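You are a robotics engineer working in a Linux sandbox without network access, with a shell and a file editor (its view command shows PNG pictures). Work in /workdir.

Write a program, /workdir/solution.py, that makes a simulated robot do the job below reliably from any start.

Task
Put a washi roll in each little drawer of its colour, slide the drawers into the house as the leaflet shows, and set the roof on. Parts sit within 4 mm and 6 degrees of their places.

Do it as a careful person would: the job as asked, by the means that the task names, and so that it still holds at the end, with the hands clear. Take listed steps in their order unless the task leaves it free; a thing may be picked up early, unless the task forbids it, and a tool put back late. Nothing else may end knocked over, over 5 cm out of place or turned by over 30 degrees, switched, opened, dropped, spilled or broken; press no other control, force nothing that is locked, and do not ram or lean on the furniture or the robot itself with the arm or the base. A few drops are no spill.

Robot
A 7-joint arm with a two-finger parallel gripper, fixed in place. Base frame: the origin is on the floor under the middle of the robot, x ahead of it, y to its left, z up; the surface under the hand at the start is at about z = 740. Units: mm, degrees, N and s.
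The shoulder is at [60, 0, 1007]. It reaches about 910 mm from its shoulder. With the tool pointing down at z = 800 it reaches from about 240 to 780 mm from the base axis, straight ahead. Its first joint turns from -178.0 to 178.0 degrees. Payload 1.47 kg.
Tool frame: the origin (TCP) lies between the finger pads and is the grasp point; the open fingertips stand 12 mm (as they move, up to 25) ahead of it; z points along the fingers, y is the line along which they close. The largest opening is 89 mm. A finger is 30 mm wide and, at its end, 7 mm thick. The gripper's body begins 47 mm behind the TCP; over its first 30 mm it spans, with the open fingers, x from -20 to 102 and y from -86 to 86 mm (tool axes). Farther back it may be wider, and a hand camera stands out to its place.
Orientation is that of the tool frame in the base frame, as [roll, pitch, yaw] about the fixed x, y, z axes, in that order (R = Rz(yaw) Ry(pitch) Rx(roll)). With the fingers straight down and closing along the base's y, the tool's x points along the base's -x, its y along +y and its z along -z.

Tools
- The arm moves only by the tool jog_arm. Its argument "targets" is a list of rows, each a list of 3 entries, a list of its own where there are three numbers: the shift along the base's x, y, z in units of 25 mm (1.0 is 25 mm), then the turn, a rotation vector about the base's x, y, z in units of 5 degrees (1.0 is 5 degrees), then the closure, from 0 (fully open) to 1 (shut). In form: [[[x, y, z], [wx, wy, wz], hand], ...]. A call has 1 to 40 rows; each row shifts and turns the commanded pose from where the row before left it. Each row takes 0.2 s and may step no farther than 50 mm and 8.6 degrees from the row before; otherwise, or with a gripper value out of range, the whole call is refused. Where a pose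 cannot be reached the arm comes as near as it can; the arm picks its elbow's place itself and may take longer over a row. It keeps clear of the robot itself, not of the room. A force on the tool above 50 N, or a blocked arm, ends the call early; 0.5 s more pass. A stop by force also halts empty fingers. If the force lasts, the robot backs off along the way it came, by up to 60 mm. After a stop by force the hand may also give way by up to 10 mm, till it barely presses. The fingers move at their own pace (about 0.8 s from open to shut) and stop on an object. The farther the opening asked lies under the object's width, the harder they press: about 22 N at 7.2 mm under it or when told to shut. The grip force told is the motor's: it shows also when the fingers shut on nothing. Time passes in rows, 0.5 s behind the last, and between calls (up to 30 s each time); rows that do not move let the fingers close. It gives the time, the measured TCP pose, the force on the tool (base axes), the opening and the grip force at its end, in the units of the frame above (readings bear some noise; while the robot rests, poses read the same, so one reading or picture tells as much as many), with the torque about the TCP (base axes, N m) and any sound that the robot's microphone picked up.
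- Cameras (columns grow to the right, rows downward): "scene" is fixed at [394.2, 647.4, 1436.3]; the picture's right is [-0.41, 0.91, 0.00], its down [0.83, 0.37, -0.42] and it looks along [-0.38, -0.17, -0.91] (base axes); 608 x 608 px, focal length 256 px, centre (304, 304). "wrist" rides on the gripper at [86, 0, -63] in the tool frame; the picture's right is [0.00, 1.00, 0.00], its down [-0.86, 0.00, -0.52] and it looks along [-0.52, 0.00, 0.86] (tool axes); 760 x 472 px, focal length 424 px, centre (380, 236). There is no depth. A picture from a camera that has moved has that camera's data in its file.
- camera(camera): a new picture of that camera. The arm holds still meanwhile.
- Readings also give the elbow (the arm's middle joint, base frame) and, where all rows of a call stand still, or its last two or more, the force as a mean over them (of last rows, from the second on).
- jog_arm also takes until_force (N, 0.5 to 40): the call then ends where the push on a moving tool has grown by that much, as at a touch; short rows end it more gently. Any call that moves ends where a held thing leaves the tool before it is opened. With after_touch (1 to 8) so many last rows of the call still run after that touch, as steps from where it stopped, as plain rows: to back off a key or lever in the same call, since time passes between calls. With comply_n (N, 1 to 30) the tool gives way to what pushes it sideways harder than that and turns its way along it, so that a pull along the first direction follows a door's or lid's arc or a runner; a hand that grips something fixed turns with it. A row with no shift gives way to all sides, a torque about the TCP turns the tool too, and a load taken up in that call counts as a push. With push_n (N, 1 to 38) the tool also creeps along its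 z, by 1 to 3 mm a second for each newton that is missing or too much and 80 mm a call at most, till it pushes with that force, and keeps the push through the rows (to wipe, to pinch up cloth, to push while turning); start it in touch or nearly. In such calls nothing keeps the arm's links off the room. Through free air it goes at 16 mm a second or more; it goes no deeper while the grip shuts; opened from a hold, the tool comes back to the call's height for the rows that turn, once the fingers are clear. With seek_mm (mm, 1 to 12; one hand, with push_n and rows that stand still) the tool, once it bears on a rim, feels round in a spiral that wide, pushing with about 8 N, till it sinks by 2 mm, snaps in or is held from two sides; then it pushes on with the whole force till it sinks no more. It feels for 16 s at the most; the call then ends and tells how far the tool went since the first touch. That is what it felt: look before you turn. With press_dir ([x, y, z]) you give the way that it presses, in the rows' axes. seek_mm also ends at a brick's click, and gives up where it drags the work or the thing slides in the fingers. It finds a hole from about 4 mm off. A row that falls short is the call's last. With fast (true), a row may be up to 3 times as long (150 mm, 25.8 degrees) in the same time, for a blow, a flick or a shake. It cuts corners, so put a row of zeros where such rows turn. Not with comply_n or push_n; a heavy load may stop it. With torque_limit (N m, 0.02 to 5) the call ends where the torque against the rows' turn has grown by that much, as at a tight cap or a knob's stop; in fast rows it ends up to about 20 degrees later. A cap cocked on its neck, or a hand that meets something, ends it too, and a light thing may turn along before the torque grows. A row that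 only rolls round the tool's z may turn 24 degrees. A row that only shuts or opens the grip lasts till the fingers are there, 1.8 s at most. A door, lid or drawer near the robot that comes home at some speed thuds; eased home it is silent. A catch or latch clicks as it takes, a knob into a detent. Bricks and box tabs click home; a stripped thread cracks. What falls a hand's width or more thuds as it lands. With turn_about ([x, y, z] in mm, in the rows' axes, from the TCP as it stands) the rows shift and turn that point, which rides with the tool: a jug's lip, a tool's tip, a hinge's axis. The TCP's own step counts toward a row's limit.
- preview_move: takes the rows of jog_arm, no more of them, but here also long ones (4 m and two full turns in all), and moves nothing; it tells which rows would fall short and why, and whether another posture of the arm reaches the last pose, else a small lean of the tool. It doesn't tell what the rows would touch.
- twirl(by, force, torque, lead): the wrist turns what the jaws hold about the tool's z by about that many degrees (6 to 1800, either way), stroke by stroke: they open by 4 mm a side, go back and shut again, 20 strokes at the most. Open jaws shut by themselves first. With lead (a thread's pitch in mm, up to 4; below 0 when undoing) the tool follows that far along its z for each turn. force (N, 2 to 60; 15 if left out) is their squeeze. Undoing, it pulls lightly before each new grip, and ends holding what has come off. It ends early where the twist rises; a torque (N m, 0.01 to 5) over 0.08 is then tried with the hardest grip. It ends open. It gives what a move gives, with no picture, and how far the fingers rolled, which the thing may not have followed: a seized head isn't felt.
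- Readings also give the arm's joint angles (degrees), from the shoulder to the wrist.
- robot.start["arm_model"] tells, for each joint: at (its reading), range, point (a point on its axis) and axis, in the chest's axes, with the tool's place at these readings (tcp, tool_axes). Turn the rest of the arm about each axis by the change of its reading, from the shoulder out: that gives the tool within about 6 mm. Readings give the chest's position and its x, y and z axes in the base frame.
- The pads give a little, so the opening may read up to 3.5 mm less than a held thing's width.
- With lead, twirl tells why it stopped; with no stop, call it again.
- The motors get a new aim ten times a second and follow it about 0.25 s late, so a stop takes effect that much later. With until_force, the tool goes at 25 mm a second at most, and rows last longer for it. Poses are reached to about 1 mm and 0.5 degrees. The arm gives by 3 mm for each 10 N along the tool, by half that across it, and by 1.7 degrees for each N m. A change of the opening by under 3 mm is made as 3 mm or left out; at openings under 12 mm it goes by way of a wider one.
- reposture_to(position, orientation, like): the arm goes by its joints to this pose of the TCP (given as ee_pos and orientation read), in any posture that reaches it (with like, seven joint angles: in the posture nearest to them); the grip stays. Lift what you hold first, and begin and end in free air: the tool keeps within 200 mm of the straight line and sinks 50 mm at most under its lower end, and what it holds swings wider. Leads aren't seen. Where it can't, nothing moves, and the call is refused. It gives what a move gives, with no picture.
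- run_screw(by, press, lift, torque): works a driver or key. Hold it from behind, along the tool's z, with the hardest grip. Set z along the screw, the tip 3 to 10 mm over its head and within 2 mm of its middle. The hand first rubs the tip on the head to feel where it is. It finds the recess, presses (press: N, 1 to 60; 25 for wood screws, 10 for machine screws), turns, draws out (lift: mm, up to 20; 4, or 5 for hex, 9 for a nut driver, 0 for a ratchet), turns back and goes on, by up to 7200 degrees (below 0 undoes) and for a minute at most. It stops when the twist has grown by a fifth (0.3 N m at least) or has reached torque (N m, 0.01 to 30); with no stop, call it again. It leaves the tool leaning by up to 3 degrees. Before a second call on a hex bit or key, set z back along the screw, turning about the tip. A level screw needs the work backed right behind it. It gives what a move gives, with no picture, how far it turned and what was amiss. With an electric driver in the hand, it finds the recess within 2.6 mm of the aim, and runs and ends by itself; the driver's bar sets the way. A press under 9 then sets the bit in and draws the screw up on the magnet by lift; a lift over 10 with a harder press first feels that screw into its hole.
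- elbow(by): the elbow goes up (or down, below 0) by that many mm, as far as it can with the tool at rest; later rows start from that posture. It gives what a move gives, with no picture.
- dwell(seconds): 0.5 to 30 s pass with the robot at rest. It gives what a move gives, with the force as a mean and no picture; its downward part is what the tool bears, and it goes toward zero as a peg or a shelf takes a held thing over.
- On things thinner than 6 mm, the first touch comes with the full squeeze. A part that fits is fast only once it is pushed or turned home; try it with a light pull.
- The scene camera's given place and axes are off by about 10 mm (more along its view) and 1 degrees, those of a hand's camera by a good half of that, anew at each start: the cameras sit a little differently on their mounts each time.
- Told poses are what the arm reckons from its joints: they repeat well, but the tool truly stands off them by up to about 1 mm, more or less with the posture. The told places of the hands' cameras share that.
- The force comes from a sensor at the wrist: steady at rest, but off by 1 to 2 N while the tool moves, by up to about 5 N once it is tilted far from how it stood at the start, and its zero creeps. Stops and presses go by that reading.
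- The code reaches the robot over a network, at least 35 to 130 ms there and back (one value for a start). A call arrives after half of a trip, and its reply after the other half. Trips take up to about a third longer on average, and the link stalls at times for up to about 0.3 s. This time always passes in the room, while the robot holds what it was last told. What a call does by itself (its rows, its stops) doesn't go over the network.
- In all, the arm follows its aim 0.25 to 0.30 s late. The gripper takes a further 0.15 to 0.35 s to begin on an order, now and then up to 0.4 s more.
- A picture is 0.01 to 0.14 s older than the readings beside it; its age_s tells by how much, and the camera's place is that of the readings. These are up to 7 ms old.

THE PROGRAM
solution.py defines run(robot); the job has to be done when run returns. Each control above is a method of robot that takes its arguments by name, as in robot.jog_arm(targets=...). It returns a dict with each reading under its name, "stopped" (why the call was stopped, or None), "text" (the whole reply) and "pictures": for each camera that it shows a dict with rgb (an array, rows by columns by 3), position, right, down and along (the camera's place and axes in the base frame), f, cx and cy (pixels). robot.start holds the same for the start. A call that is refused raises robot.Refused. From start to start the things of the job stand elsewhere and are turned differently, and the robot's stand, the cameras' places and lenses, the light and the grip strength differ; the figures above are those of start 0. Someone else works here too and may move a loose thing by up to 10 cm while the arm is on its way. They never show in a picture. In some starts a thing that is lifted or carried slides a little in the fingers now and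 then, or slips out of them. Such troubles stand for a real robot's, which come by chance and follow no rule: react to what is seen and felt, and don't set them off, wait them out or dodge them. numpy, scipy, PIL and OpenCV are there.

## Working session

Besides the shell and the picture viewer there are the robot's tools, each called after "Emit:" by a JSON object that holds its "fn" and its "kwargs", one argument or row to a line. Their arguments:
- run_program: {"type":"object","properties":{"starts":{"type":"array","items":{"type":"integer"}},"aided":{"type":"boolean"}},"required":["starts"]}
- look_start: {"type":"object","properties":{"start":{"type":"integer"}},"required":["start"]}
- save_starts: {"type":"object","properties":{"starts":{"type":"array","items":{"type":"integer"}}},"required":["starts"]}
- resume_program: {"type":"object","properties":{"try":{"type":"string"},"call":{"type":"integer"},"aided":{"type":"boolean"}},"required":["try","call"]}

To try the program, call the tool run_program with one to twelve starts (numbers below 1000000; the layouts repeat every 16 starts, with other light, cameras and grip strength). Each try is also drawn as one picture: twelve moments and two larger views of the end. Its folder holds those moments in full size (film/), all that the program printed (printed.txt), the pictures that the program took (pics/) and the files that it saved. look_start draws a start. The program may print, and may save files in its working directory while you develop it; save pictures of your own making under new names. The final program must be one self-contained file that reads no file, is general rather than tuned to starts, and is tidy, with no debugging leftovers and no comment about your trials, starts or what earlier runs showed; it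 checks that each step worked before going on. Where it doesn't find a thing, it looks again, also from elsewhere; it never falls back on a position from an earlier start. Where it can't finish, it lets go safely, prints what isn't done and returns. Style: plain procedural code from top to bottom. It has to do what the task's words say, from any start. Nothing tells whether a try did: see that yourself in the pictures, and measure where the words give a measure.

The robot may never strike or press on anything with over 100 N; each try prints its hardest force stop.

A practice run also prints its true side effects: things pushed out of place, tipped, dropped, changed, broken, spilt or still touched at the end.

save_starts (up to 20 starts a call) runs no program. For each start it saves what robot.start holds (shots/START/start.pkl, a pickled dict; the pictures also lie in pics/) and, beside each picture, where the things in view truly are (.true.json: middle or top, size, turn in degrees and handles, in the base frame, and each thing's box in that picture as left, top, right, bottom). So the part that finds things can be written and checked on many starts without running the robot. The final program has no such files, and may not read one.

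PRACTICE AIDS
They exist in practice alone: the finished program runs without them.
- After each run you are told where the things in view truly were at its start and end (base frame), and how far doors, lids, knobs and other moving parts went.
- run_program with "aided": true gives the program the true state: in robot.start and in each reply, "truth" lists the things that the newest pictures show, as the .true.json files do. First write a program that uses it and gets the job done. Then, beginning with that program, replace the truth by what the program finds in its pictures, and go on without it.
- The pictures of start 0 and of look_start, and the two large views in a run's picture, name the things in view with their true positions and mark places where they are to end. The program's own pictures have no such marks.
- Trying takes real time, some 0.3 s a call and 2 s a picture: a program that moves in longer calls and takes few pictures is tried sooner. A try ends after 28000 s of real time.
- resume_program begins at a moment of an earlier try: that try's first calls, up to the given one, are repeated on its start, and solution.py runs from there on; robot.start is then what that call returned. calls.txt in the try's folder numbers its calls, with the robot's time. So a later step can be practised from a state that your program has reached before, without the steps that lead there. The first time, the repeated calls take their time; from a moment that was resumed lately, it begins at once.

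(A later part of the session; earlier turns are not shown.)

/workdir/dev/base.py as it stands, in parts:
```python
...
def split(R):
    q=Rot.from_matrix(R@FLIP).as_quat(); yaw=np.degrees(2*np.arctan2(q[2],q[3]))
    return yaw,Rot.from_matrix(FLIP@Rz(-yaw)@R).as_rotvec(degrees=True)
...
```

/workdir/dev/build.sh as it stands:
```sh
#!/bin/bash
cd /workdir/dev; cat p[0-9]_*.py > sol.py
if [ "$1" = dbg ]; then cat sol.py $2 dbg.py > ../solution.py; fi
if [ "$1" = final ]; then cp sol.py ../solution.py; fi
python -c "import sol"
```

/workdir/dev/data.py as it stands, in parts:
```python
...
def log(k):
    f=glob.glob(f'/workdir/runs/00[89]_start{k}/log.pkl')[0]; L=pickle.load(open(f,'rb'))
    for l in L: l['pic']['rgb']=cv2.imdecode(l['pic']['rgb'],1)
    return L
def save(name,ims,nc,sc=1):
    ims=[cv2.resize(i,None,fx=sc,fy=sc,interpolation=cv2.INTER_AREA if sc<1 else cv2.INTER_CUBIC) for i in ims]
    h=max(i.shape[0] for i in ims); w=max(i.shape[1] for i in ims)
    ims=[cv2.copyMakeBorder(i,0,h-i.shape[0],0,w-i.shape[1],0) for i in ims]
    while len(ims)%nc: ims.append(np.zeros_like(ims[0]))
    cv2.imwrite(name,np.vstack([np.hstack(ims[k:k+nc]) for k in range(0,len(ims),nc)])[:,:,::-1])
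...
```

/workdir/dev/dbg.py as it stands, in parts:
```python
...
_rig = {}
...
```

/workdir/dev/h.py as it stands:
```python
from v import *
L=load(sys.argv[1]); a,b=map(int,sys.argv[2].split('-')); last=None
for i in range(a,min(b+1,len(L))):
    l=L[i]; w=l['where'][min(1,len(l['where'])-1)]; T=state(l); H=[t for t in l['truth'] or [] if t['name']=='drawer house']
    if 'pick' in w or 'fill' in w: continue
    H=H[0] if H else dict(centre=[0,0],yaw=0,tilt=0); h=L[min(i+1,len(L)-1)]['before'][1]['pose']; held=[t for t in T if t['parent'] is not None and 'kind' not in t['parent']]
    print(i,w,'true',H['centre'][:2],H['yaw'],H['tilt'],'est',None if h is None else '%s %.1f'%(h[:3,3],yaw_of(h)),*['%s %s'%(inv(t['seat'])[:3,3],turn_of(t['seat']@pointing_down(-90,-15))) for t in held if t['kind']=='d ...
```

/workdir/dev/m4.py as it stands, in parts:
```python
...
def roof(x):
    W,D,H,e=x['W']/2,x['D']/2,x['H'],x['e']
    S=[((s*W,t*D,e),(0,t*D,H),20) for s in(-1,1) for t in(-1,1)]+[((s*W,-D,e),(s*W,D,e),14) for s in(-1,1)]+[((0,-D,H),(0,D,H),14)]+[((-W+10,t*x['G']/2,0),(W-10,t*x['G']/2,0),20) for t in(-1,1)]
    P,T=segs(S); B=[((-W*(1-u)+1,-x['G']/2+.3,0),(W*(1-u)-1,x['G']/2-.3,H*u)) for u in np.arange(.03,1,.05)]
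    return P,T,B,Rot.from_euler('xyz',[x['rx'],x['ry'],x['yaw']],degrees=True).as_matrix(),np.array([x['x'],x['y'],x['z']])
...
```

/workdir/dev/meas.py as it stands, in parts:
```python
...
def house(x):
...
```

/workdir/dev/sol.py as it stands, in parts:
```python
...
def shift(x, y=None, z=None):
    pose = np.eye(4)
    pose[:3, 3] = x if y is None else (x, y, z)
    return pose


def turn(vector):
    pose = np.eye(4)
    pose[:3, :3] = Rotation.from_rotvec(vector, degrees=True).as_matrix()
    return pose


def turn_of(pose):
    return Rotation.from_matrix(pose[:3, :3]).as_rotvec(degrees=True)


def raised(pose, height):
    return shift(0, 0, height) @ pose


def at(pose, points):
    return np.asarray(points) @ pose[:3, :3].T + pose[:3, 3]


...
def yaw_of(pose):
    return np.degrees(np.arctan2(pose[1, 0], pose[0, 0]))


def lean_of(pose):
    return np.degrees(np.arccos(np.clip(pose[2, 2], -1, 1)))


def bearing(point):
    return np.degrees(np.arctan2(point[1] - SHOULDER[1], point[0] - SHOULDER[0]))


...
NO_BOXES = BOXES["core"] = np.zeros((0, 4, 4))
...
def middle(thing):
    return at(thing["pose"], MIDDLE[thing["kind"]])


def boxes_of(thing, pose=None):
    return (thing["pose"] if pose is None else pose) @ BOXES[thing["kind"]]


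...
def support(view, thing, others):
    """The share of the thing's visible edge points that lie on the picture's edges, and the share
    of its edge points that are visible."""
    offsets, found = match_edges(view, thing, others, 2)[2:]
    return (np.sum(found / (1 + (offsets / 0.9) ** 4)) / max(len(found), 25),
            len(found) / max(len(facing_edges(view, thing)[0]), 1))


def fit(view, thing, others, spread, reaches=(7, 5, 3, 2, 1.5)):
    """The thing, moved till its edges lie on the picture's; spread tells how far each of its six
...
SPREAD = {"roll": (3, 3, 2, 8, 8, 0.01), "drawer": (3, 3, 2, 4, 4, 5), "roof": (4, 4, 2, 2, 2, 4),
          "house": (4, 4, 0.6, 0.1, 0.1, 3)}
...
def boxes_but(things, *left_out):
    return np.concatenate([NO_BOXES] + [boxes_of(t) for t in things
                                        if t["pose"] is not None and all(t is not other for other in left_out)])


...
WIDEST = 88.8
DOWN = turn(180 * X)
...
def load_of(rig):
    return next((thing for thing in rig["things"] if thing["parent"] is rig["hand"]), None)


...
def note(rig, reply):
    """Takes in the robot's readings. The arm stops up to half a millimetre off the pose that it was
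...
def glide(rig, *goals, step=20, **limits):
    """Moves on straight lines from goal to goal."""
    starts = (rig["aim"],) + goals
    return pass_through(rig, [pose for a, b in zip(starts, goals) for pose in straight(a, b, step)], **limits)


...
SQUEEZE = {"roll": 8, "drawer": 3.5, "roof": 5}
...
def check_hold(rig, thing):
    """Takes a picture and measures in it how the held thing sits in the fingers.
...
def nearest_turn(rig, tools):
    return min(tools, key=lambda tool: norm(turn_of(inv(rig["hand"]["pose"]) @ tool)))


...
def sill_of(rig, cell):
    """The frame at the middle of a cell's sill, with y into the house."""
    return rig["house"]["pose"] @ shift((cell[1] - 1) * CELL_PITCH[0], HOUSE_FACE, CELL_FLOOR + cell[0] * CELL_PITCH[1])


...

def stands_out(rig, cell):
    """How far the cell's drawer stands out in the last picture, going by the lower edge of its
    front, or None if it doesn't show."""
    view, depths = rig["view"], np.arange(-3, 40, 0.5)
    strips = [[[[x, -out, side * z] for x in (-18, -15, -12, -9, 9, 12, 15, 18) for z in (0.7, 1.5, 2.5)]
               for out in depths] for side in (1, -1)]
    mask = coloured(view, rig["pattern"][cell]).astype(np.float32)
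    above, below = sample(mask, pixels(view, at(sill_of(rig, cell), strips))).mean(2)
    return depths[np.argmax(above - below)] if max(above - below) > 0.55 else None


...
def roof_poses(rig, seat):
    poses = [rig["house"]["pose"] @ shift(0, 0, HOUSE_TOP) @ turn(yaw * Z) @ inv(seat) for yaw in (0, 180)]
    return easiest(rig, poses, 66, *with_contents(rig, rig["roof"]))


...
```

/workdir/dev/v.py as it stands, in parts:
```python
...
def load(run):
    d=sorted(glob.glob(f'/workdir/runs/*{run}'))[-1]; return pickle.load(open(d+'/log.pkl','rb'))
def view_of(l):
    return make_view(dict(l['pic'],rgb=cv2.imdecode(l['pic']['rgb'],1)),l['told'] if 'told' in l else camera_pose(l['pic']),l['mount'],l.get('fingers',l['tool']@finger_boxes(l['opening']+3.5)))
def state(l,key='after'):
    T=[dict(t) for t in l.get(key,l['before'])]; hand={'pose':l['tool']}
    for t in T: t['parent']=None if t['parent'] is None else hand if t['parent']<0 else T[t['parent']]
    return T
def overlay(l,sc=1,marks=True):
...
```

```bash
cd /workdir/dev; cat > d1.py <<'EOF'
import re,sys,glob,numpy as np
for d in sorted(glob.glob(f'/workdir/runs/{sys.argv[1]}*')):
    last=None; out=[]; tag=''
    for l in open(d+'/trace.txt'):
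        m=re.match(r'(\d+)-(\d+) (house_stands|enter) (\w+) (\d+ )?\[(.*)\] (\S+)',l)
        if not m: continue
        p=np.array([float(x) for x in m[6].split()]); yaw=float(m[7]); k={'8 ':'L','25 ':'f','10 ':'R',None:'E' if m[4]=='True' else 'X'}[m[5]]
        if last is not None:
            a=np.radians(yaw); y=(p-last)[:2]@[-np.sin(a),np.cos(a)]
            if k!='L' or abs(y)>1: out.append(f"{k}{y:.1f}")
            else: out.append('|')
        last=p
    print(d[-7:],' '.join(out))
EOF
python d1.py 02[34]; grep -A14 "^87-88 house_st\|^8[0-9]-8[0-9] house_stands True 8" ../runs/024_start73/trace.txt | head -40
```

```text
start49 E-0.6 f0.9 f1.9 f-0.3 | E0.2 f0.4 f0.7 | E0.4 f0.3 f1.9 f-0.3 | E0.8 f0.4 f0.6 | E0.0 f0.3 f0.0 | X0.0 | E-0.1 f0.3 f0.0 | E-0.0 f0.3 f1.1 | E-0.1 f0.1 f0.2 | E0.2 f0.5 f0.7 f-0.1 R0.6 f-0.4
start54 E-0.2 f0.0 f0.6 f-0.3 | E1.2 f0.1 f0.6 | E-0.4 f0.3 f0.4 | E0.8 f0.0 f0.4 | E-0.1 f-0.0 f0.3 | E0.3 f-0.1 f0.8 | E0.4 f0.5 f-0.2 | E0.8 f0.2 f0.9 | E0.0 f0.4 f-0.1 f-0.3 R0.1 f-0.5
start64 E1.8 f0.2 f6.3 f-0.4 | E0.5 f-0.1 f1.9 f0.1 | E1.8 f0.4 f1.1 | E0.4 f0.0 f2.9 f0.0 | E1.3 f0.0 f0.6 | E-0.0 f0.5 f0.9 | E-0.0 f0.0 f0.1 | E-0.0 f0.3 f0.2 | E0.0 f-0.3 f0.4 f-0.0 R-0.1 f-0.4
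start66 E1.2 f0.4 f0.9 | E-0.1 f0.3 f0.6 | E-0.0 f0.9 f0.3 | E0.1 f0.4 f0.4 | E0.0 f0.2 f0.3 | E1.9 f0.1 f9.3 f-0.2 | E0.6 f0.2 f-0.2 | E-0.9 f0.0 f0.6 | E0.2 f0.4 f0.2 f-0.6 R-0.1 f-0.1
start67 E0.5 f0.3 f3.1 f0.2 | E-0.1 f0.1 f2.4 f-0.0 | E0.4 f0.3 f2.6 f0.0 | E1.1 f0.4 f2.9 f-0.1 | E0.6 f0.4 f2.0 f0.1 | E2.1 f0.4 f10.3 f-0.2 | E2.2 f0.3 f9.2 f0.1 | E2.1 f0.5 f3.9 f-0.1 | E-0.2 f0.0 f0.7 f-0.2 R0.2 f-0.5
start68 E1.0 f0.4 f1.3 | E-0.7 f0.2 f0.5 | E0.6 f0.0 f0.9 f0.1 | E0.9 f0.0 f2.8 f-0.3 | E0.8 f0.2 f0.9 | E0.3 f0.7 f1.5 f0.0 | E0.5 f0.1 f-0.1 | E0.3 f2.5 f6.4 f0.1 | E1.2 f0.1 f5.9 f0.0 f-0.1 R0.0 f-0.3 R0.2 f-0.4 R0.1 f0.1 R-0.0
start69 E1.2 f3.4 f20.5 f0.1 | E1.7 f-0.0 f0.6 | E1.7 f0.3 f2.6 f0.0 | E0.6 f0.2 f0.2 | E0.1 f0.2 f0.2 | E-0.1 f0.3 f0.3 | E0.5 f0.0 f0.2 | E0.1 f0.3 f-0.1 | E0.1 f0.2 f0.1 f0.0 R-0.0 f-0.3
start71 E0.3 f0.1 f0.4 | E0.0 f0.2 f0.6 | E2.1 f0.0 f3.0 f0.2 | E1.6 f0.4 f2.7 f0.0 | E0.4 f0.6 f0.3 f0.4 | E0.2 f0.2 f-0.0 | E-0.8 f0.7 f-0.3 | E-0.4 f-0.1 f0.2 | E1.1 f0.1 f0.7 f-0.0 R0.3 f-0.5
start72 E1.3 f0.3 f3.6 f-0.1 | E0.0 f0.3 f0.3 | E0.8 f0.4 f0.8 f0.1 | E0.9 f3.3 f19.9 f0.2 | E0.5 f-0.1 f0.3 | E-0.6 f0.5 f-0.3 | E0.9 f0.1 f0.4 f0.1 | E-0.1 f0.2 f-0.2 | E0.0 f1.2 f0.0 f-0.1 R0.1 f-0.6
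start73 E1.7 f0.2 f3.3 f-0.3 | X10.5 L1.0 X6.8 | E1.6 f0.1 f4.3 f0.0 | E0.1 f0.2 f0.6 | E1.4 f0.5 f1.6 f-0.1 | E2.0 f0.6 f2.8 f0.0 | E0.6 f0.6 f0.5 | E-0.4 f0.2 f0.3 | E0.6 f0.3 f0.4 f0.2 | X0.0 | E0.3 f0.3 f0.5 f0.1 R0.5 f-0.5
87-88 house_stands True 8 [135.3 568.  740.8] -10.6
   (2, 2, 8) dz 0.00 err [ 0.7  0.  -2.3] [-0.2 -0.2  0. ] f [ 0.1 -0.1  0.2]
   (2, 0, 8) dz -0.60 err [-0.2 -0.5 -1.4] [-0.  -0.3  0.1] f [-0.7 -0.6  2.3]
   (13, 0, 0) dz -1.67 err [ 0.2 -0.2 -3.6] [ 0.1 -0.2  0.1] f [ 0.4 -0.5  1.8]
   (-14, 0.5, 2) dz -1.85 err [  0.2 -10.2  -3.9] [ 0.1 -0.2 -0.3] f [ 0.1 -0.1  0.1]
89-90 enter False [137.4 578.3 741. ] -10.2
90-91 house_stands True 8 [137.7 579.3 740.8] -10.4
   (2, 2, 8) dz 0.00 err [ 0.4  0.3 -1.5] [0.2 0.2 0. ] f [0.1 0.4 0.3]
   (2, 0, 8) dz -0.60 err [ 0.5  1.  -1.8] [0.4 0.1 0.1] f [-0.7 -0.4  2.3]
   (13, 0, 0) dz -2.19 err [-0.1 -0.2 -3.1] [ 0.3 -0.2  0.1] f [ 0.1 -0.3  1. ]
   (-14, 0.5, 2) dz -2.49 err [-0.5 -6.5 -4.1] [ 0.1  0.  -2.4] f [-0.1 -0.1  0.4]
92-93 enter False [138.2 586.1 741.1] -8.2
93-94 house_stands True 8 [138.5 586.4 740.6] -8.2
   (2, 2, 8) dz 0.00 err [ 0.8  0.4 -0.8] [-0.  -0.4 -0.2] f [-0.3 -0.4  0.2]
   (2, 0, 8) dz -0.60 err [ 0.3  0.4 -0.5] [ 0.1 -0.2 -0.1] f [-0.6  0.3  1.6]
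```

```bash
cd /workdir/dev; cat > e1.py <<'EOF'
from v import *
import re
for run in sys.argv[1:]:
    L=load(run); tr=open(sorted(glob.glob(f'/workdir/runs/*{run}'))[-1]+'/trace.txt').read().split('\n')
    for n,line in enumerate(tr):
        m=re.match(r'(\d+)-(\d+) slide_in (\w+) \((\d), (\d)\)',line)
        if not m: continue
        i=int(m[2]); cell=int(m[4]),int(m[5]); l=L[i]; v=view_of(l); T=state(l); h=T[1]
        h=fit(v,h,boxes_but(T,h),SPREAD['house']); S=sill_of({'house':h},cell)
        out=float(tr[n+2].split()[-1]) if 'stands_out' in tr[n+2] and 'None' not in tr[n+2] else 30
        d=fit(v,dict(kind='drawer',colour=m[3],pose=S@shift(0,25-out,0)),boxes_of(h),(2,2,1,3,1,3))
        P=inv(S)@d['pose']; h2=state(L[i+2],'before')[1]
        st=[re.sub(r'.*dz (\S+) err \[(.*?)\].*f \[(.*)\]',lambda k:k[1]+' f'+','.join(k[3].split()),x) for x in tr[n-4:n-1]]
        print(run[-2:],i,cell,'drag %5.1f'%((inv(h['pose'])@h2['pose'])[1,3]),'out',out,'knob',at(P,[0,-36,11])-[0,0,11],'rot',turn_of(P),round(d['support'],1),' | '.join(st))
EOF
python e1.py 024_start69 024_start72 024_start67 024_start66
```

```text
69 78 (0, 2) drag  19.9 out 30 knob [ -1.  -40.3   0.3] rot [-1.5 -0.9 -0.7] 0.4 -1.20 f-0.4,0.1,0.8 | -1.71 f-0.3,0.3,0.9 | -1.51 f-0.7,-0.2,-0.3
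69 87 (0, 1) drag   0.5 out 33.0 knob [  1.2 -42.3  -2.2] rot [3.4 0.  0.8] 0.9 -0.60 f-0.4,-0.1,0.9 | -0.58 f-0.4,0.6,-0.5 | -1.20 f-0.5,0.2,0.7
69 95 (0, 0) drag   2.6 out 33.5 knob [  0.5 -43.5  -3.9] rot [ 4.4 -0.   1. ] 0.9 -0.60 f-0.4,-0.5,0.9 | -1.02 f-0.4,0.1,-0.1 | -1.25 f-0.2,0.2,0.3
69 104 (1, 2) drag   0.1 out 31.0 knob [ -0.7 -41.7  -3.4] rot [ 4.1 -0.  -0.4] 0.9 -1.20 f0.,-0.8,1. | -0.87 f-0.,0.3,-0.3 | -0.91 f-0.3,0.2,-0.3
69 112 (1, 1) drag   0.1 out 31.0 knob [ -0.7 -41.1  -1.9] rot [ 3.1 -0.1 -0.3] 0.7 -0.60 f0.,-0.1,0.6 | -0.63 f-0.,0.,-0.1 | -0.69 f-0.1,0.2,-0.3
69 120 (1, 0) drag   0.3 out 30 knob [ -0.1 -41.   -2.2] rot [ 3.2 -0.4 -0.4] 0.8 -0.60 f0.1,-0.1,1.4 | -0.75 f-0.1,0.2,0.1 | -0.76 f-0.1,0.4,0.5
69 128 (2, 1) drag   0.2 out 30 knob [  0.1 -41.4  -3.3] rot [4.2 0.1 0.5] 0.8 -0.60 f-0.6,-1.,0.5 | -0.78 f-0.6,0.6,0.4 | -0.67 f-0.3,-0.1,0.3
69 136 (2, 0) drag  -0.1 out 31.5 knob [ -0.  -42.   -2.2] rot [ 3.1  0.  -0.3] 0.9 -1.20 f-0.,-0.4,1.3 | -0.64 f-0.2,0.2,0.5 | -0.47 f-0.1,0.2,0.3
69 144 (2, 2) drag   0.1 out 31.5 knob [  0.4 -41.8  -2.5] rot [ 3.5 -0.   0.2] 0.9 -1.20 f-0.2,-0.8,1.1 | -0.90 f-0.1,0.3,0.4 | -0.75 f-0.2,-0.1,0.4
72 75 (0, 1) drag   3.7 out 35.0 knob [ -0.2 -44.1  -3.4] rot [ 4.6  0.2 -0.3] 0.9 -1.80 f-0.,-0.4,1.1 | -1.47 f-1.,-0.,0.5 | -1.59 f-0.5,0.,0.7
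72 84 (0, 0) drag   0.3 out 31.0 knob [  0.1 -41.6  -3.2] rot [ 4.5  0.1 -0.2] 1.0 -0.60 f-0.5,-0.3,0.6 | -1.32 f-0.9,-0.4,0. | -1.40 f-0.6,-0.2,0.4
72 92 (0, 2) drag   0.8 out 35.0 knob [ -0.7 -44.4  -3.5] rot [ 4.5  0.1 -1.2] 0.9 -0.60 f-0.4,0.,0.6 | -1.68 f-0.4,-0.,-0. | -1.61 f-0.4,-0.3,0.6
72 101 (1, 2) drag  19.5 out 30 knob [ -2.5 -40.1  -2. ] rot [ 2.1  0.3 -2.8] 0.5 -1.80 f0.5,-0.3,0.8 | -2.54 f-0.4,-0.1,0.3 | -2.65 f-0.,-0.2,0.4
72 110 (1, 1) drag   0.3 out 33.0 knob [ -0.8 -42.6  -2.9] rot [ 3.9 -0.2 -0.3] 0.8 -1.80 f0.5,-0.5,0.6 | -1.43 f0.3,0.2,0.3 | -1.41 f0.1,-0.2,0.2
72 118 (1, 0) drag  -0.3 out 31.5 knob [ -0.5 -40.9  -2.6] rot [ 3.6  0.  -0. ] 0.9 -0.60 f-0.2,-0.3,0.9 | -0.95 f-0.3,0.4,-0.1 | -1.21 f-0.2,0.3,0.2
72 129 (2, 2) drag   0.5 out 33.0 knob [ -0.6 -43.   -3.1] rot [ 4.2 -0.1 -0.4] 0.9 -1.20 f0.2,-0.6,0.9 | -1.52 f-0.1,-0.4,0.1 | -1.62 f-0.3,-0.1,0.4
72 138 (2, 1) drag  -0.2 out 31.0 knob [ -0.2 -41.5  -3.1] rot [4.2 0.2 0.2] 0.9 -0.60 f0.,-0.2,0.6 | -0.95 f-0.4,0.,0.2 | -0.86 f-0.6,0.1,0.3
72 146 (2, 0) drag  -0.0 out 32.5 knob [  0.5 -42.2  -2.9] rot [4.  0.1 0.3] 0.9 -1.20 f-0.2,-0.5,0.7 | -1.46 f-0.5,0.1,-0.2 | -1.43 f-0.2,-0.5,0.3
67 89 (0, 2) drag   3.1 out 33.0 knob [ -0.2 -42.9  -3.2] rot [4.3 0.1 0.1] 0.9 -1.20 f-0.2,-0.7,1. | -0.93 f0.4,-1.,1.2 | -0.80 f0.1,-0.5,0.4
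67 98 (0, 1) drag   2.3 out 32.5 knob [ -0.5 -41.8  -3.4] rot [ 4.4  0.  -0.1] 0.9 -0.60 f-0.1,-0.3,0.7 | -0.49 f0.3,-0.4,1. | -0.85 f0.2,-0.3,0.4
67 112 (0, 0) drag   2.7 out 33.0 knob [  0.5 -42.9  -3.4] rot [ 4.5 -0.   0.5] 1.0 -1.20 f0.2,-0.2,1.1 | -0.48 f0.4,-0.2,-0.1 | -0.79 f0.3,-0.2,-0.1
67 121 (1, 1) drag   2.9 out 33.5 knob [  0.1 -43.3  -3.1] rot [ 4.2 -0.4 -0.6] 0.8 -0.60 f-0.5,-0.2,0.9 | -0.53 f0.5,-0.6,0.7 | -0.79 f0.4,-0.6,0.2
67 130 (1, 0) drag   2.1 out 34.0 knob [  0.2 -43.4  -3.3] rot [ 4.7 -0.2  0.8] 0.9 -1.20 f0.,-0.1,1.8 | -0.76 f-0.4,-1.2,1.2 | -0.99 f0.1,-0.7,0.2
67 139 (1, 2) drag  10.1 out 35.5 knob [ -1.3 -45.7  -4.1] rot [ 5.5 -0.  -1.6] 1.0 -0.60 f0.1,-0.3,1.7 | -0.82 f0.4,-0.9,2.5 | -0.90 f0.2,-2.,2.9
67 148 (2, 2) drag   9.1 out 35.0 knob [ -0.7 -44.8  -3.7] rot [ 5.1  0.1 -1. ] 0.9 -0.60 f-0.6,-0.3,0.9 | -0.34 f0.7,-0.9,2.1 | -0.71 f-0.3,-2.2,2.9
67 157 (2, 0) drag   3.9 out 34.5 knob [  1.  -44.1  -3.4] rot [4.6 0.  0.7] 0.9 -0.60 f-0.7,-1.2,1.3 | -0.78 f-0.,-0.5,2.5 | -0.90 f-0.6,-1.7,2.7
67 171 (2, 1) drag   0.7 out 30.5 knob [  0.1 -41.1  -3.4] rot [ 4.4 -0.1 -0.3] 0.9 -1.20 f-0.3,0.6,1.4 | -0.59 f0.1,-0.9,1.3 | -0.80 f-0.1,-0.2,0.1
66 82 (0, 0) drag   0.9 out 32.0 knob [  1.2 -42.6  -3.1] rot [4.2 0.1 1.1] 1.0 -1.20 f-0.,0.,1.7 | -0.97 f-0.2,-0.1,0.7 | -0.75 f-0.,-0.,0.3
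66 95 (0, 2) drag   0.6 out 32.0 knob [ -0.3 -42.1  -3. ] rot [ 4.2  0.1 -0.4] 0.9 -0.60 f-0.3,-0.3,0.7 | -0.53 f0.2,0.,-0.1 | -0.60 f0.2,-0.1,0.1
66 103 (0, 1) drag   0.3 out 32.5 knob [ -1.  -42.   -3.1] rot [ 4.4  0.  -0.6] 0.8 -0.60 f-0.3,-0.4,1.4 | -0.97 f0.,-0.1,0.1 | -1.41 f-0.2,-0.4,-0.
66 111 (1, 1) drag   0.4 out 31.5 knob [ -0.8 -41.7  -2.7] rot [ 3.8 -0.2 -0.3] 0.8 -0.60 f-0.2,-0.,0.9 | -0.71 f-0.2,-0.2,0.8 | -0.95 f-0.3,-0.,0.4
66 119 (1, 0) drag   0.4 out 31.5 knob [  0.  -41.4  -2.8] rot [ 4.3 -0.1 -0.5] 0.9 -0.60 f0.2,-0.2,0.5 | -0.80 f-0.1,-0.1,0.1 | -0.97 f0.,-0.2,0.3
66 127 (1, 2) drag   9.2 out 35.5 knob [ -1.6 -45.6  -4.2] rot [ 5.6 -0.  -1.3] 1.0 -1.80 f-0.1,-0.6,1.3 | -1.81 f0.2,-0.1,0.9 | -1.90 f0.1,-0.4,0.6
66 136 (2, 0) drag  -0.3 out 31.0 knob [ -0.6 -41.4  -2.7] rot [4.1 0.  0. ] 0.9 -0.60 f-0.6,-0.4,1.1 | -0.56 f0.1,-0.1,-0.1 | -0.55 f0.,-0.1,0.
66 144 (2, 1) drag   0.7 out 30.5 knob [ -0.8 -41.1  -3. ] rot [ 4.1 -0.2 -0.2] 0.9 -1.20 f-0.2,0.1,0.5 | -0.58 f-0.1,-0.2,-0.1 | -0.66 f0.1,-0.4,-0.
66 152 (2, 2) drag   0.2 out 31.5 knob [ -0.1 -42.1  -3. ] rot [ 4.5  0.  -0.2] 0.9 -1.20 f-0.2,-0.,1.4 | -0.91 f0.1,0.,1.1 | -0.79 f0.1,-0.1,0.4
```

```bash
cd /workdir/dev; cat ../runs/024_start*/trace.txt | grep "(2, 2, 8)" | sed 's/.*err \[//; s/\] \[/ /; s/\] f.*//' | python -c "
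import sys,numpy as np
a=np.array([[float(x) for x in l.split()] for l in sys.stdin]); print(len(a)); print(np.percentile(a,[2,10,50,90,98],axis=0).round(1))"; grep SHORT ../runs/024*/trace.txt | cut -c1-420; python v.py 024_start68 list 151-158; python - <<'EOF'
from v import *
ims=[overlay(load('024_start69')[78],0.6),overlay(load('024_start72')[101],0.6)]
L=load('024_start68'); ims+=[overlay(L[i],0.6) for i in (153,154,155,156)]
save('t.png',ims,3)
EOF
```

```text
75
[[-0.8 -1.  -1.4 -0.3 -0.4 -0.3]
 [-0.4 -0.6 -0.6 -0.2 -0.2 -0.2]
 [ 0.1 -0.1 -0.1  0.   0.  -0.1]
 [ 0.7  0.5  0.5  0.2  0.2  0.2]
 [ 1.   0.9  0.9  0.3  0.3  0.3]]
151 1131.9 look:870<house_stands:1253<g:1523<face_cell:1337 [546 -32 923  18   0 -12] o 0.0 f [-0.5, -0.2, 0.1]
152 1137.9 look:870<pick:1083<set_roof:1405<g:1523 [651 -43 854  31  -1  -1] o 71.2 f [-0.4, -0.1, 0.1]
153 1139.6 look:870<pick:1083<set_roof:1405<g:1523 [649 -43 853  32   0   0] o 71.2 f [-0.5, 0.0, 0.0]
154 1148.0 check_hold:1053<pick:1095<set_roof:1405<g:1523 [649 -43 826  32   0   0] o 56.1 f [-0.5, -0.2, -0.3]
155 1154.8 check_hold:1053<house_stands:1253<g:1523<set_roof:1411 [555 -33 901 -72   0   0] o 56.1 f [-0.7, -0.2, -0.3]
156 1158.1 check_hold:1053<set_roof:1418<g:1523<take_next_step:1463 [447 -28 896 -68   0   0] o 56.1 f [-0.3, 0.0, -0.2]
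157 1168.6 look:870<put_down:1125<g:1523<recover:1442 [447   8 827   0   0   1] o 56.1 f [-0.5, -0.2, -0.4]
158 1175.2 look:870<put_down:1131<g:1523<recover:1442 [447   8 839   0   0   1] o 65.1 f [-0.5, -0.4, 0.1]
```

View /workdir/dev/t.png

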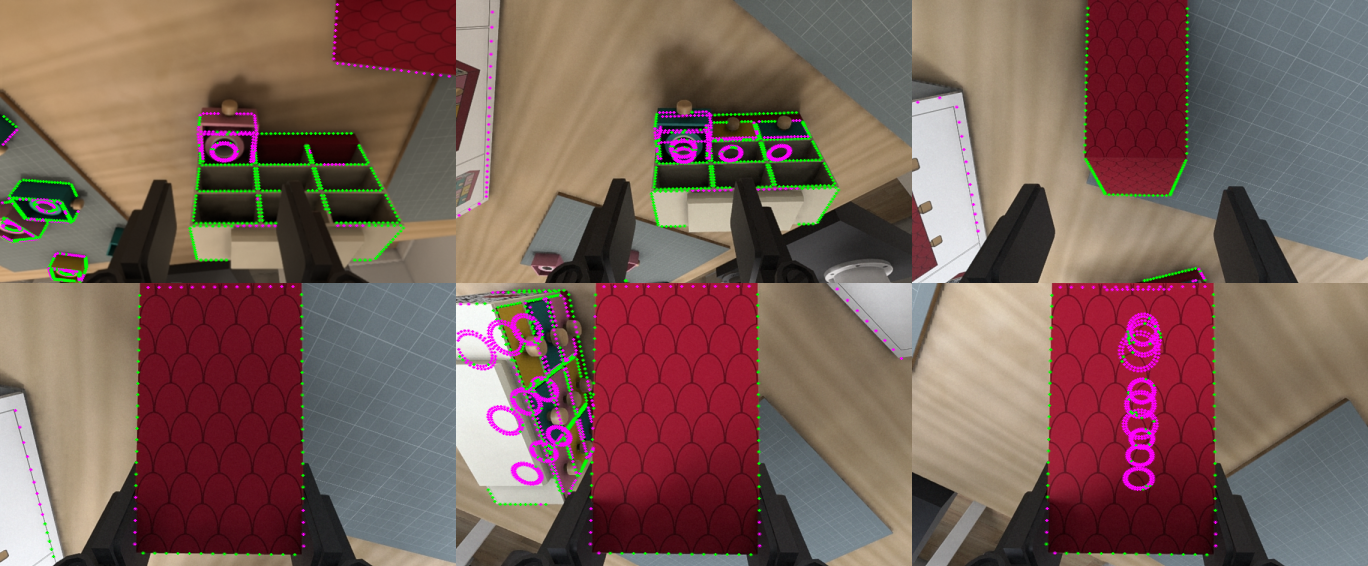

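```bash
cd /workdir/dev; cat > f1.py <<'EOF'
from v import *
for d in sorted(glob.glob('/workdir/runs/02[34]*')):
    L=pickle.load(open(d+'/log.pkl','rb'))
    ids=[i for i,l in enumerate(L) if any(w.startswith('set_roof') for w in l['where'][:2]) and l['where'][0].startswith('check_hold')]
    for i in ids:
        l=L[i]; T=state(l); r=T[2]; h=T[1]; P=inv(h['pose'])@r['pose']; v=view_of(l)
        print(d[-7:],i,'seat',r['seat'][:3,3],turn_of(r['seat']@DOWN@turn(180*Z*(r['seat'][0,0]<0))),'rel',P[:3,3],round(lean_of(P),1),np.round(support(v,r,NO_BOXES),2)*10,'house z',round(h['pose'][2,3],1), 'pick z',round(state(L[i-3])[2]['pose'][2,3],1))
EOF
python f1.py; awk '$2>1157 && $2<1170' ../runs/024_start68/calls.txt; tail -12 ../runs/024_start69/calls.txt | tr '\n' ';'
```

```text
start49 164 seat [-8.4 -0.1 43.3] [ -0.  -19.2  -0.6] rel [ -0.2   1.2 115. ] 0.2 [7.5 6.8] house z 739.8 pick z 744.7
start54 152 seat [-7.4 -0.5 41.2] [  0.9 -19.9   0.4] rel [  0.4  -0.3 114.6] 0.2 [7.6 6.9] house z 740.2 pick z 744.8
start64 158 seat [ 0.1  0.7 42.8] [-0.5  0.   0. ] rel [ -0.1   0.2 113.8] 0.0 [8.6 8.1] house z 740.0 pick z 745.2
start66 159 seat [-7.4  3.7 42. ] [ -4.4 -19.    1.2] rel [ -0.8   0.2 113.9] 0.5 [7.9 7.5] house z 740.1 pick z 744.9
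start67 178 seat [-7.3 -0.2 42. ] [  0.5 -20.1   0.2] rel [ -0.2   0.3 115.1] 0.3 [7.2 6.7] house z 740.2 pick z 745.2
start68 156 seat [-0.4 -0.1 41.9] [ 0.1 -0.7 -0.3] rel [ -0.2  -0.3 114.1] 0.3 [ 7.2 10. ] house z 740.0 pick z 745.1
start68 164 seat [-0.3 -0.1 42. ] [ 0.1 -0.3 -0. ] rel [  0.3  -0.3 114.8] 0.2 [ 7. 10.] house z 740.4 pick z 744.9
start68 172 seat [ 0.3 -0.1 43. ] [ 0.2 -0.6  0. ] rel [ -0.3  -0.1 114.8] 0.4 [8.5 8.1] house z 740.2 pick z 745.0
start68 180 seat [-0.1  0.2 43.3] [-0.3 -0.4  0.2] rel [ -0.3   0.2 115.6] 0.2 [ 7.4 10. ] house z 740.2 pick z 744.8
start69 151 seat [-0.  -0.3 43.8] [-0.2  1.  -0. ] rel [  0.    0.1 114.8] 0.4 [ 6.7 10. ] house z 740.8 pick z 745.3
start71 148 seat [-3.3 -0.5 43.4] [ 0.4 -9.4 -0.1] rel [ -0.1  -0.7 114.2] 0.1 [8.7 5.2] house z 740.4 pick z 745.6
start72 153 seat [ 0.5  0.2 43.6] [-0.2  0.3  0.2] rel [ -0.3   0.4 114.3] 0.1 [ 7. 10.] house z 740.6 pick z 745.3
start73 165 seat [ 0.7 -0.1 43.9] [0.1 1.1 0.1] rel [ -0.7  -0.  113.2] 0.1 [ 7.6 10. ] house z 740.7 pick z 745.7
655 1158.1 s jog_arm
656 1158.2 s camera
657 1160.2 s jog_arm
658 1161.7 s jog_arm
659 1163.3 s jog_arm
660 1163.7 s preview_move
661 1168.6 s jog_arm
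662 1168.7 s camera
606 1050.2 s preview_move;607 1053.6 s jog_arm;608 1053.7 s camera;609 1056.7 s jog_arm;610 1057.0 s camera;611 1058.8 s jog_arm;612 1061.5 s jog_arm;613 1063.6 s jog_arm;614 1065.6 s jog_arm;615 1065.7 s preview_move;616 1069.2 s jog_arm;617 1069.3 s camera;
```

```bash
cd /workdir/dev; cat > mk.py <<'EOF'
"""mk.py RUN PIC [body.py]: writes x_res.py that restores the state at that picture; prints the call number"""
from v import *; import base64, zlib
run,i=sys.argv[1],int(sys.argv[2]); L=load(run); l=L[i]; d=sorted(glob.glob(f'/workdir/runs/*{run}'))[-1]
calls=[int(x.split()[0]) for x in open(d+'/calls.txt') if x.strip().endswith('camera')]
k=max(n for n,x in enumerate(L) if x['where'][1].startswith('survey') and any('learn_the' in w for w in x['where'])); T=state(L[k])
flat=[t for t in T[3:] if lean_of(t['pose'])<6]
S=dict(things=l.get('after',l['before']),mount=l['mount'],camera=inv(l['tool'])@l['told'],middle=bearing(middle(T[1])),
  places=[(a["pose"]+b["pose"])[:3,3]/2 for a,b in itertools.combinations_with_replacement(flat,2) if a["kind"]==b["kind"]],
  table=cv2.convexHull(np.float32([t["pose"][:2,3] for t in T])),opening=l['opening'],extra=l.get('rig',{}))
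open('x_res.py','w').write(f'''
def restore(robot):
    import base64, zlib, pickle
    S = pickle.loads(zlib.decompress(base64.b64decode({base64.b64encode(zlib.compress(pickle.dumps(S)))!r})))
    things = S.pop("things"); hand = {{}}
    for t in things: t["parent"] = None if t["parent"] is None else hand if t["parent"] < 0 else things[t["parent"]]
    rig = {{"robot": robot, "things": things, "leaflet": things[0], "house": things[1], "roof": things[2], "hand": hand, "aim": np.eye(4), "begun": None, "cells": {{}},
           "pattern": {{(r, c): dict(t="teal", y="yellow", p="pink")[row[c]] for r, row in enumerate(("typ", "ypt", "pty")) for c in range(3)}}}}
    extra = S.pop("extra"); opening = S.pop("opening"); rig.update(S); load = load_of(rig)
    rig["width"] = load and dict(roll=30, roof=57.2, drawer=42 if opening < 45 else 50)[load["kind"]]
    rig["closure"] = 1 - (rig["width"] - SQUEEZE[load["kind"]] if load else opening) / WIDEST
    rig.update(extra)
    for t in things:
        if t["kind"] == "drawer" and t["parent"] is things[1]:
            cell = min(rig["pattern"], key=lambda c: norm((inv(sill_of(rig, c)) @ t["pose"])[[0, 2], 3]))
            if (inv(sill_of(rig, cell)) @ t["pose"])[1, 3] > 22.7: rig["cells"][cell] = t
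            else: rig["begun"] = t, cell
    note(rig, robot.jog_arm(targets=[[[0, 0, 0], [0, 0, 0], rig["closure"]]] * 2))
    return rig
'''+(open(sys.argv[3]).read() if len(sys.argv)>3 else '''
def run(robot):
    work(restore(robot))
'''))
print(d.split('/')[-1],'call',calls[i])
EOF
cat > b_roof.py <<'EOF'
def run(robot):
    rig = restore(robot); roof, house = rig["roof"], rig["house"]
    def truth():
        for t in _rig["r"].get("truth") or []:
            if "roof" in t["name"] or t["name"] == "drawer house": print({k: v for k, v in t.items() if k != "box"})
    check_hold(rig, roof); truth(); print("est", roof["pose"][:3, 3].round(1), yaw_of(roof["pose"]), house["pose"][:3, 3].round(1), yaw_of(house["pose"]))
    goal = nearest_turn(rig, roof_poses(rig, roof["seat"]))
    for dx, dy in ((0, 0), (2, 0), (-2, 0), (0, 2), (0, -2), (4, 0), (-4, 0)):
        g = shift(house["pose"][:3, :3] @ [dx, dy, 0]) @ goal
        glide(rig, raised(g, 14), step=5)
        glide(rig, raised(g, -7), step=2, until_force=4); r = rig["reply"]
        print(dx, dy, (inv(house["pose"]) @ roof["pose"])[:3, 3].round(1), r["force"], r["moment"], r["stopped"])
        glide(rig, raised(rig["hand"]["pose"], 8), step=4)
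EOF
python mk.py 024_start68 156 b_roof.py; ./build.sh dbg x_res.py; python -c "
import json,glob; print(json.load(open(glob.glob('/workdir/shots/*/pics/*wrist.true.json')[0]))[:1])" | cut -c1-400
```

```text
024_start68 call 656Traceback (most recent call last):
  File "<string>", line 2, in <module>
    import json,glob; print(json.load(open(glob.glob('/workdir/shots/*/pics/*wrist.true.json')[0]))[:1])
                            ~~~~~~~~~~~~~~~~~~~~~~~~~~~~~~~~~~~~~~~~~~~~~~~~~~~~~~~~~~~~~~~~~~~~~~~^^^^
KeyError: slice(None, 1, None)
```

```bash
cd /workdir/dev; python -c "
import json,glob; print(json.load(open(glob.glob('/workdir/shots/*/pics/*wrist.true.json')[0])))" | cut -c1-500; grep -n "truth" data.py h.py | head -5
```

```text
{'time_s': 0.0, 'things': [{'name': 'drawer house', 'centre': [110.0, 574.0, 789.0], 'size': [138.0, 53.0, 98.0], 'yaw': -78.0, 'tilt': 0, 'foot_top_z': [740.0, 838.0], 'box': [417, 23, 684, 176]}, {'name': 'teal matchbox tray', 'centre': [-247.0, 415.0, 757.0], 'size': [42.0, 61.0, 22.0], 'yaw': -45.0, 'tilt': 0, 'foot_top_z': [746.0, 768.0]}, {'name': 'teal washi roll', 'centre': [319.0, 417.0, 753.0], 'size': [30.0, 30.0, 15.0], 'yaw': 90.0, 'tilt': 0, 'foot_top_z': [746.0, 761.0], 'box': [30
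h.py:4:    l=L[i]; w=l['where'][min(1,len(l['where'])-1)]; T=state(l); H=[t for t in l['truth'] or [] if t['name']=='drawer house']
```

Emit:
{"fn": "resume_program", "kwargs": {
  "try": "024_start68",
  "call": 656,
  "aided": true
}}

```text
start 68: the program ran to its end; ended at 1198 s after 23 calls; force stops 0; side effects: chest roof is still touched; picture: runs/025_start68/film.png
truly, at the start (base frame, mm): drawer house middle [473.0, -234.0, 789.0], turned 36.0 degrees; teal matchbox tray middle [250.0, 111.0, 757.0], turned -66.0 degrees; teal washi roll middle [337.0, -341.0, 751.0], turned -162.0 degrees; yellow matchbox tray middle [405.0, -29.0, 757.0], turned -77.0 degrees; yellow washi roll middle [289.0, -640.0, 751.0], turned 152.0 degrees; pink matchbox tray middle [495.0, 70.0, 757.0], turned -89.0 degrees; pink washi roll middle [305.0, -578.0, 753.0], turned 53.0 degrees; yellow matchbox tray middle [266.0, 224.0, 757.0], turned 70.0 degrees; yellow washi roll middle [440.0, -588.0, 753.0], turned 102.0 degrees; pink matchbox tray middle [495.0, 150.0, 757.0], turned -89.0 degrees; pink washi roll middle [418.0, -638.0, 753.0], turned 157.0 degrees; teal matchbox tray middle [520.0, 213.0, 757.0], turned -87.0 degrees; teal washi roll middle [424.0, -490.0, 753.0], turned -80.0 degrees; pink matchbox tray middle [375.0, 50.0, 757.0], turned -24.0 degrees; pink washi roll middle [357.0, -524.0, 753.0], turned -148.0 degrees; teal matchbox tray middle [504.0, -33.0, 757.0], turned -7.0 degrees
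truly, at the end (base frame, mm): drawer house middle [453.0, -209.0, 789.0], turned 40.0 degrees; teal matchbox tray middle [493.0, -187.0, 790.0], turned 40.0 degrees; yellow matchbox tray middle [459.0, -215.0, 765.0], turned 40.0 degrees; pink matchbox tray middle [493.0, -187.0, 765.0], turned 40.0 degrees; yellow matchbox tray middle [492.0, -185.0, 815.0], turned 40.0 degrees; pink matchbox tray middle [424.0, -243.0, 815.0], turned 40.0 degrees; teal matchbox tray middle [458.0, -215.0, 815.0], turned 40.0 degrees; pink matchbox tray middle [458.0, -215.0, 790.0], turned 40.0 degrees; teal matchbox tray middle [424.0, -245.0, 765.0], turned 41.0 degrees; yellow matchbox tray middle [424.0, -244.0, 790.0], turned 41.0 degrees; card roof middle [452.0, -212.0, 872.0], turned -140.0 degrees; drawer house leaflet middle [741.0, -211.0, 873.0], turned -86.0 degrees; drawer house parts board middle [401.0, -497.0, 743.0], turned -94.0 degrees; drawer house parts board middle [401.0, 89.0, 743.0], turned -89.0 degrees
{'name': 'drawer house', 'centre': [454.0, -211.0, 789.0], 'size': [138.0, 53.0, 98.0], 'yaw': 40.0, 'tilt': 0, 'foot_top_z': [740.0, 838.0]}
est [ 454.3 -210.8  854. ] -140.30179579403156 [ 454.8 -210.6  740. ] 40.08735688003639
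STOP 1 5: the force on the tool changed by [-0.4, 0.1, 0.5] run:1516 run:1596
0 0 [-0.2 -0.1 98.3] [-0.4, 0.1, 0.5] [0.01, -0.05, 0.0] stopped in row 5: the force on the tool changed by as much as was asked; the commanded pose now lies on the row's line, as far along as the tool got
STOP 1 5: the force on the tool changed by [-0.3, -0.1, 0.6] run:1516 run:1596
2 0 [ 2.3 -0.4 98.2] [-0.3, -0.1, 0.6] [0.03, -0.02, 0.0] stopped in row 5: the force on the tool changed by as much as was asked; the commanded pose now lies on the row's line, as far along as the tool got
STOP 1 10: the force on the tool changed b [-0.6, 0.5, 1.1] run:1516 run:1596
-2 0 [-1.8  0.2 90.2] [-0.6, 0.5, 1.1] [-0.05, -0.05, 0.0] stopped in row 10: the force on the tool changed by as much as was asked; the commanded pose now lies on the row's line, as far along as the tool got
STOP 1 9: the force on the tool changed by [-0.1, -0.3, 0.5] run:1516 run:1596
0 2 [-0.8  2.2 90. ] [-0.1, -0.3, 0.5] [0.06, -0.07, -0.01] stopped in row 9: the force on the tool changed by as much as was asked; the commanded pose now lies on the row's line, as far along as the tool got
STOP 1 5: the force on the tool changed by [-0.2, 0.2, 0.5] run:1516 run:1596
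0 -2 [ 0.2 -2.  98.2] [-0.2, 0.2, 0.5] [0.0, -0.01, 0.0] stopped in row 5: the force on the tool changed by as much as was asked; the commanded pose now lies on the row's line, as far along as the tool got
STOP 1 6: the force on the tool changed by [-0.3, 0.2, 0.4] run:1516 run:1596
4 0 [ 4.6  0.  97.8] [-0.3, 0.2, 0.4] [-0.01, -0.01, 0.0] stopped in row 6: the force on the tool changed by as much as was asked; the commanded pose now lies on the row's line, as far along as the tool got
STOP 1 6: the force on the tool changed by [-0.6, 0.1, 0.9] run:1516 run:1596
-4 0 [-4.2  0.1 98.2] [-0.6, 0.1, 0.9] [0.01, -0.06, 0.01] stopped in row 6: the force on the tool changed by as much as was asked; the commanded pose now lies on the row's line, as far along as the tool got
pictures 1 clock 1159.3 real 34
```

```bash
cd /workdir/dev; cut -d' ' -f1 ../runs/024_start67/previews.txt | uniq -c | tr '\n' ';'; echo; for s in 64 66 68 69 71 72 73; do cut -d' ' -f1 ../runs/024_start$s/previews.txt 2>/dev/null| uniq -c | tr -s ' ' | tr '\n' ';'; echo; done; grep "^37 " ../runs/024_start67/previews.txt | cut -c1-300 | sed -n '1p;13p;40p;100p;200p;300p'; grep -v "^   " ../runs/024_start67/trace.txt | grep -v "house_stands\|stands_out\|enter" | cut -c1-100 | tr '\n' ';'; python v.py 024_start67 list 33-52
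```

```text
    411 37;    393 43;    314 49;      6 63;     96 81;


 6 108;




37 [518.  52. 817.   7.   0.   0.] [-89.8, -26.7, 139.5, 115.7, 24.4, 45.9, -9.6] -> [497. 116. 834.   7.   0.   0.] n=31 would fall short: row 28, 29 (row 28: the arm would meet the robot's body; short by 19.0 mm and 2.0 degrees; another posture of the arm reaches the last pose)
37 [518.  52. 817.   7.   0.   0.] [-89.8, -26.7, 139.5, 115.7, 24.4, 45.9, -9.6] -> [497. 116. 834. -13.   1.   0.] n=31 would fall short: row 28, 29 (row 28: the arm would meet the robot's body; short by 21.0 mm and 3.0 degrees; another posture of the arm reaches the last pose)
37 [518.  52. 817.   7.   0.   0.] [-89.8, -26.7, 139.5, 115.7, 24.4, 45.9, -9.6] -> [497. 116. 834. -33.   1.   0.] n=24 would fall short: row 22, 23, 24 (row 22: the arm would meet the robot's body; short by 21.0 mm and 3.0 degrees; another posture of the arm reaches the last pose)
37 [518.  52. 817.   7.   0.   0.] [-89.8, -26.7, 139.5, 115.7, 24.4, 45.9, -9.6] -> [497. 116. 834.  87.   0.   0.] n=24 would fall short: row 19, 20, 21, 22, 23, 24 (row 19: the arm would meet the robot's body; short by 5.0 mm and 0.0 degrees; another posture of the arm reaches the last pose)
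37 [518.  52. 817.   7.   0.   0.] [-89.8, -26.7, 139.5, 115.7, 24.4, 45.9, -9.6] -> [ 498.  116.  834. -173.    0.    0.] n=24 would fall short: row 19, 20, 21, 22, 23, 24 (row 19: the arm would meet the robot's body; short by 9.0 mm and 1.0 degrees; another posture of the arm reaches the last pose
37 [ 480.   52. 1000.    0.   -0.    0.] [-122.6, -0.6, 174.9, 110.8, 0.0, 68.3, 0.0] -> [497. 116. 834.  87.   0.   0.] n=37 would fall short: row 34, 35 (row 34: the arm would meet the robot's body; short by 21.0 mm and 2.0 degrees; another posture of the arm reaches the last pose)
15-15 straighten [-91.  -1. 176. 111.   0.  68.  -0.];16-21 fill teal [ 0.2 -0.1  2.6];21-21 straighten [-82.  -1. 177. 110.   0.  69.  -0.];22-27 fill yellow [-0.3  0.6  2.3];27-27 straighten [-81.  -1. 176. 110.   0.  69.  -0.];28-33 fill teal [ 0.3 -0.1  2.4];33-33 straighten [-82.  -1. 176. 111.  -0.  68.  -0.];37-37 straighten [-123.   -1.  175.  111.    0.   68.    0.];37-39 put_down yellow roll;39-39 straighten [-117.   -1.  172.  110.    0.   69.    0.];43-43 straighten [-122.   -1.  176.  111.    0.   68.   -0.];43-45 put_down yellow roll;45-45 straighten [-119.   -1.  176.  111.    0.   69.   -0.];49-49 straighten [-118.   -1.  176.  111.    0.   68.    0.];46-51 fill yellow [0.5 0.5 2.4];54-59 fill teal [-0.2  0.2  2.6];60-65 fill pink [2.1 0.5 2.1];66-71 fill pink [-0.3  0.2  2.3];72-77 fill yellow [-0.1 -0.1  2.3];81-81 straighten [ -9.   1.  53. 110.  -1.  69.   1.];78-83 fill pink [-0.7 -0.5  2.1];83-89 slide_in pink (0, 2);92-98 slide_in yellow (0, 1);104-106 put_down yellow drawer;106-112 slide_in teal (0, 0);115-121 slide_in pink (1, 1);124-130 slide_in yellow (1, 0);133-139 slide_in teal (1, 2);142-148 slide_in yellow (2, 2);151-157 slide_in pink (2, 0);163-165 put_down teal drawer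;165-171 slide_in teal (2, 1);174-180 set_roof [ 0.6 -0.5 89.5];33 190.2 look:870<look_at:949<take_next_step:1455 [ 539   85 1022    0    0   30] o 38.0 f [0.3, 0.5, -0.3]
34 197.2 look:870<pick:1083<fill:1169<g:1523 [518  52 844   7   0   0] o 44.0 f [0.4, 0.0, 0.1]
35 200.1 look:870<pick:1083<fill:1169<g:1523 [518  52 809   7   0   0] o 44.0 f [0.2, 0.1, 0.1]
36 207.6 check_hold:1053<pick:1095<fill:1169<g:1523 [518  52 817   7   0   0] o 29.2 f [0.1, 0.2, -0.5]
37 301.7 look:870<put_down:1125<g:1523<recover:1442 [565  55 818 -45   0   0] o 29.2 f [0.0, 0.3, -0.4]
38 308.4 look:870<put_down:1131<g:1523<recover:1442 [564  55 828 -45   0   0] o 38.5 f [0.2, 0.3, -0.3]
39 317.9 look:870<look_at:949<take_next_step:1455 [ 539   85 1023    0    0   30] o 38.5 f [0.5, 0.3, -0.7]
40 325.1 look:870<pick:1083<fill:1169<g:1523 [565  55 844   0   0   0] o 44.5 f [-0.1, 0.2, -0.2]
41 328.0 look:870<pick:1083<fill:1169<g:1523 [565  55 809   0   0   0] o 44.5 f [0.1, 0.1, -0.2]
42 335.5 check_hold:1053<pick:1095<fill:1169<g:1523 [565  55 816   0   0   0] o 30.0 f [0.0, -0.1, -0.6]
43 425.7 look:870<put_down:1125<g:1523<recover:1442 [492  58 818   0   0   0] o 30.0 f [-0.1, -0.1, -0.8]
44 432.4 look:870<put_down:1131<g:1523<recover:1442 [491  58 829   0   0   0] o 38.0 f [0.0, 0.0, -0.4]
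45 441.3 look:870<look_at:949<take_next_step:1455 [ 540   85 1023    0    0   30] o 38.0 f [0.3, 0.4, -0.4]
46 448.1 look:870<pick:1083<fill:1169<g:1523 [491  58 844   0   0   0] o 44.0 f [-0.2, -0.2, -0.3]
47 451.0 look:870<pick:1083<fill:1169<g:1523 [491  58 809   0   0   0] o 44.0 f [-0.2, 0.1, -0.2]
48 458.0 check_hold:1053<pick:1095<fill:1169<g:1523 [491  58 816   0   0   0] o 30.0 f [0.1, 0.1, -0.4]
49 536.8 check_hold:1053<fill:1175<g:1523<fill_next:1203 [497 116 835 -88   0   0] o 30.0 f [0.0, -0.1, -0.4]
50 543.9 look:870<fill:1184<g:1523<fill_next:1203 [497 116 847 -88   0   0] o 38.0 f [0.1, -0.1, -0.5]
51 549.7 look:870<look_at:949<take_next_step:1455 [ 539   85 1024    0    0   30] o 38.0 f [0.1, 0.0, -0.7]
52 557.9 look:870<pick:1083<fill:1169<g:1523 [702  44 844  -1  -2   1] o 44.0 f [0.2, -0.3, -0.4]
```

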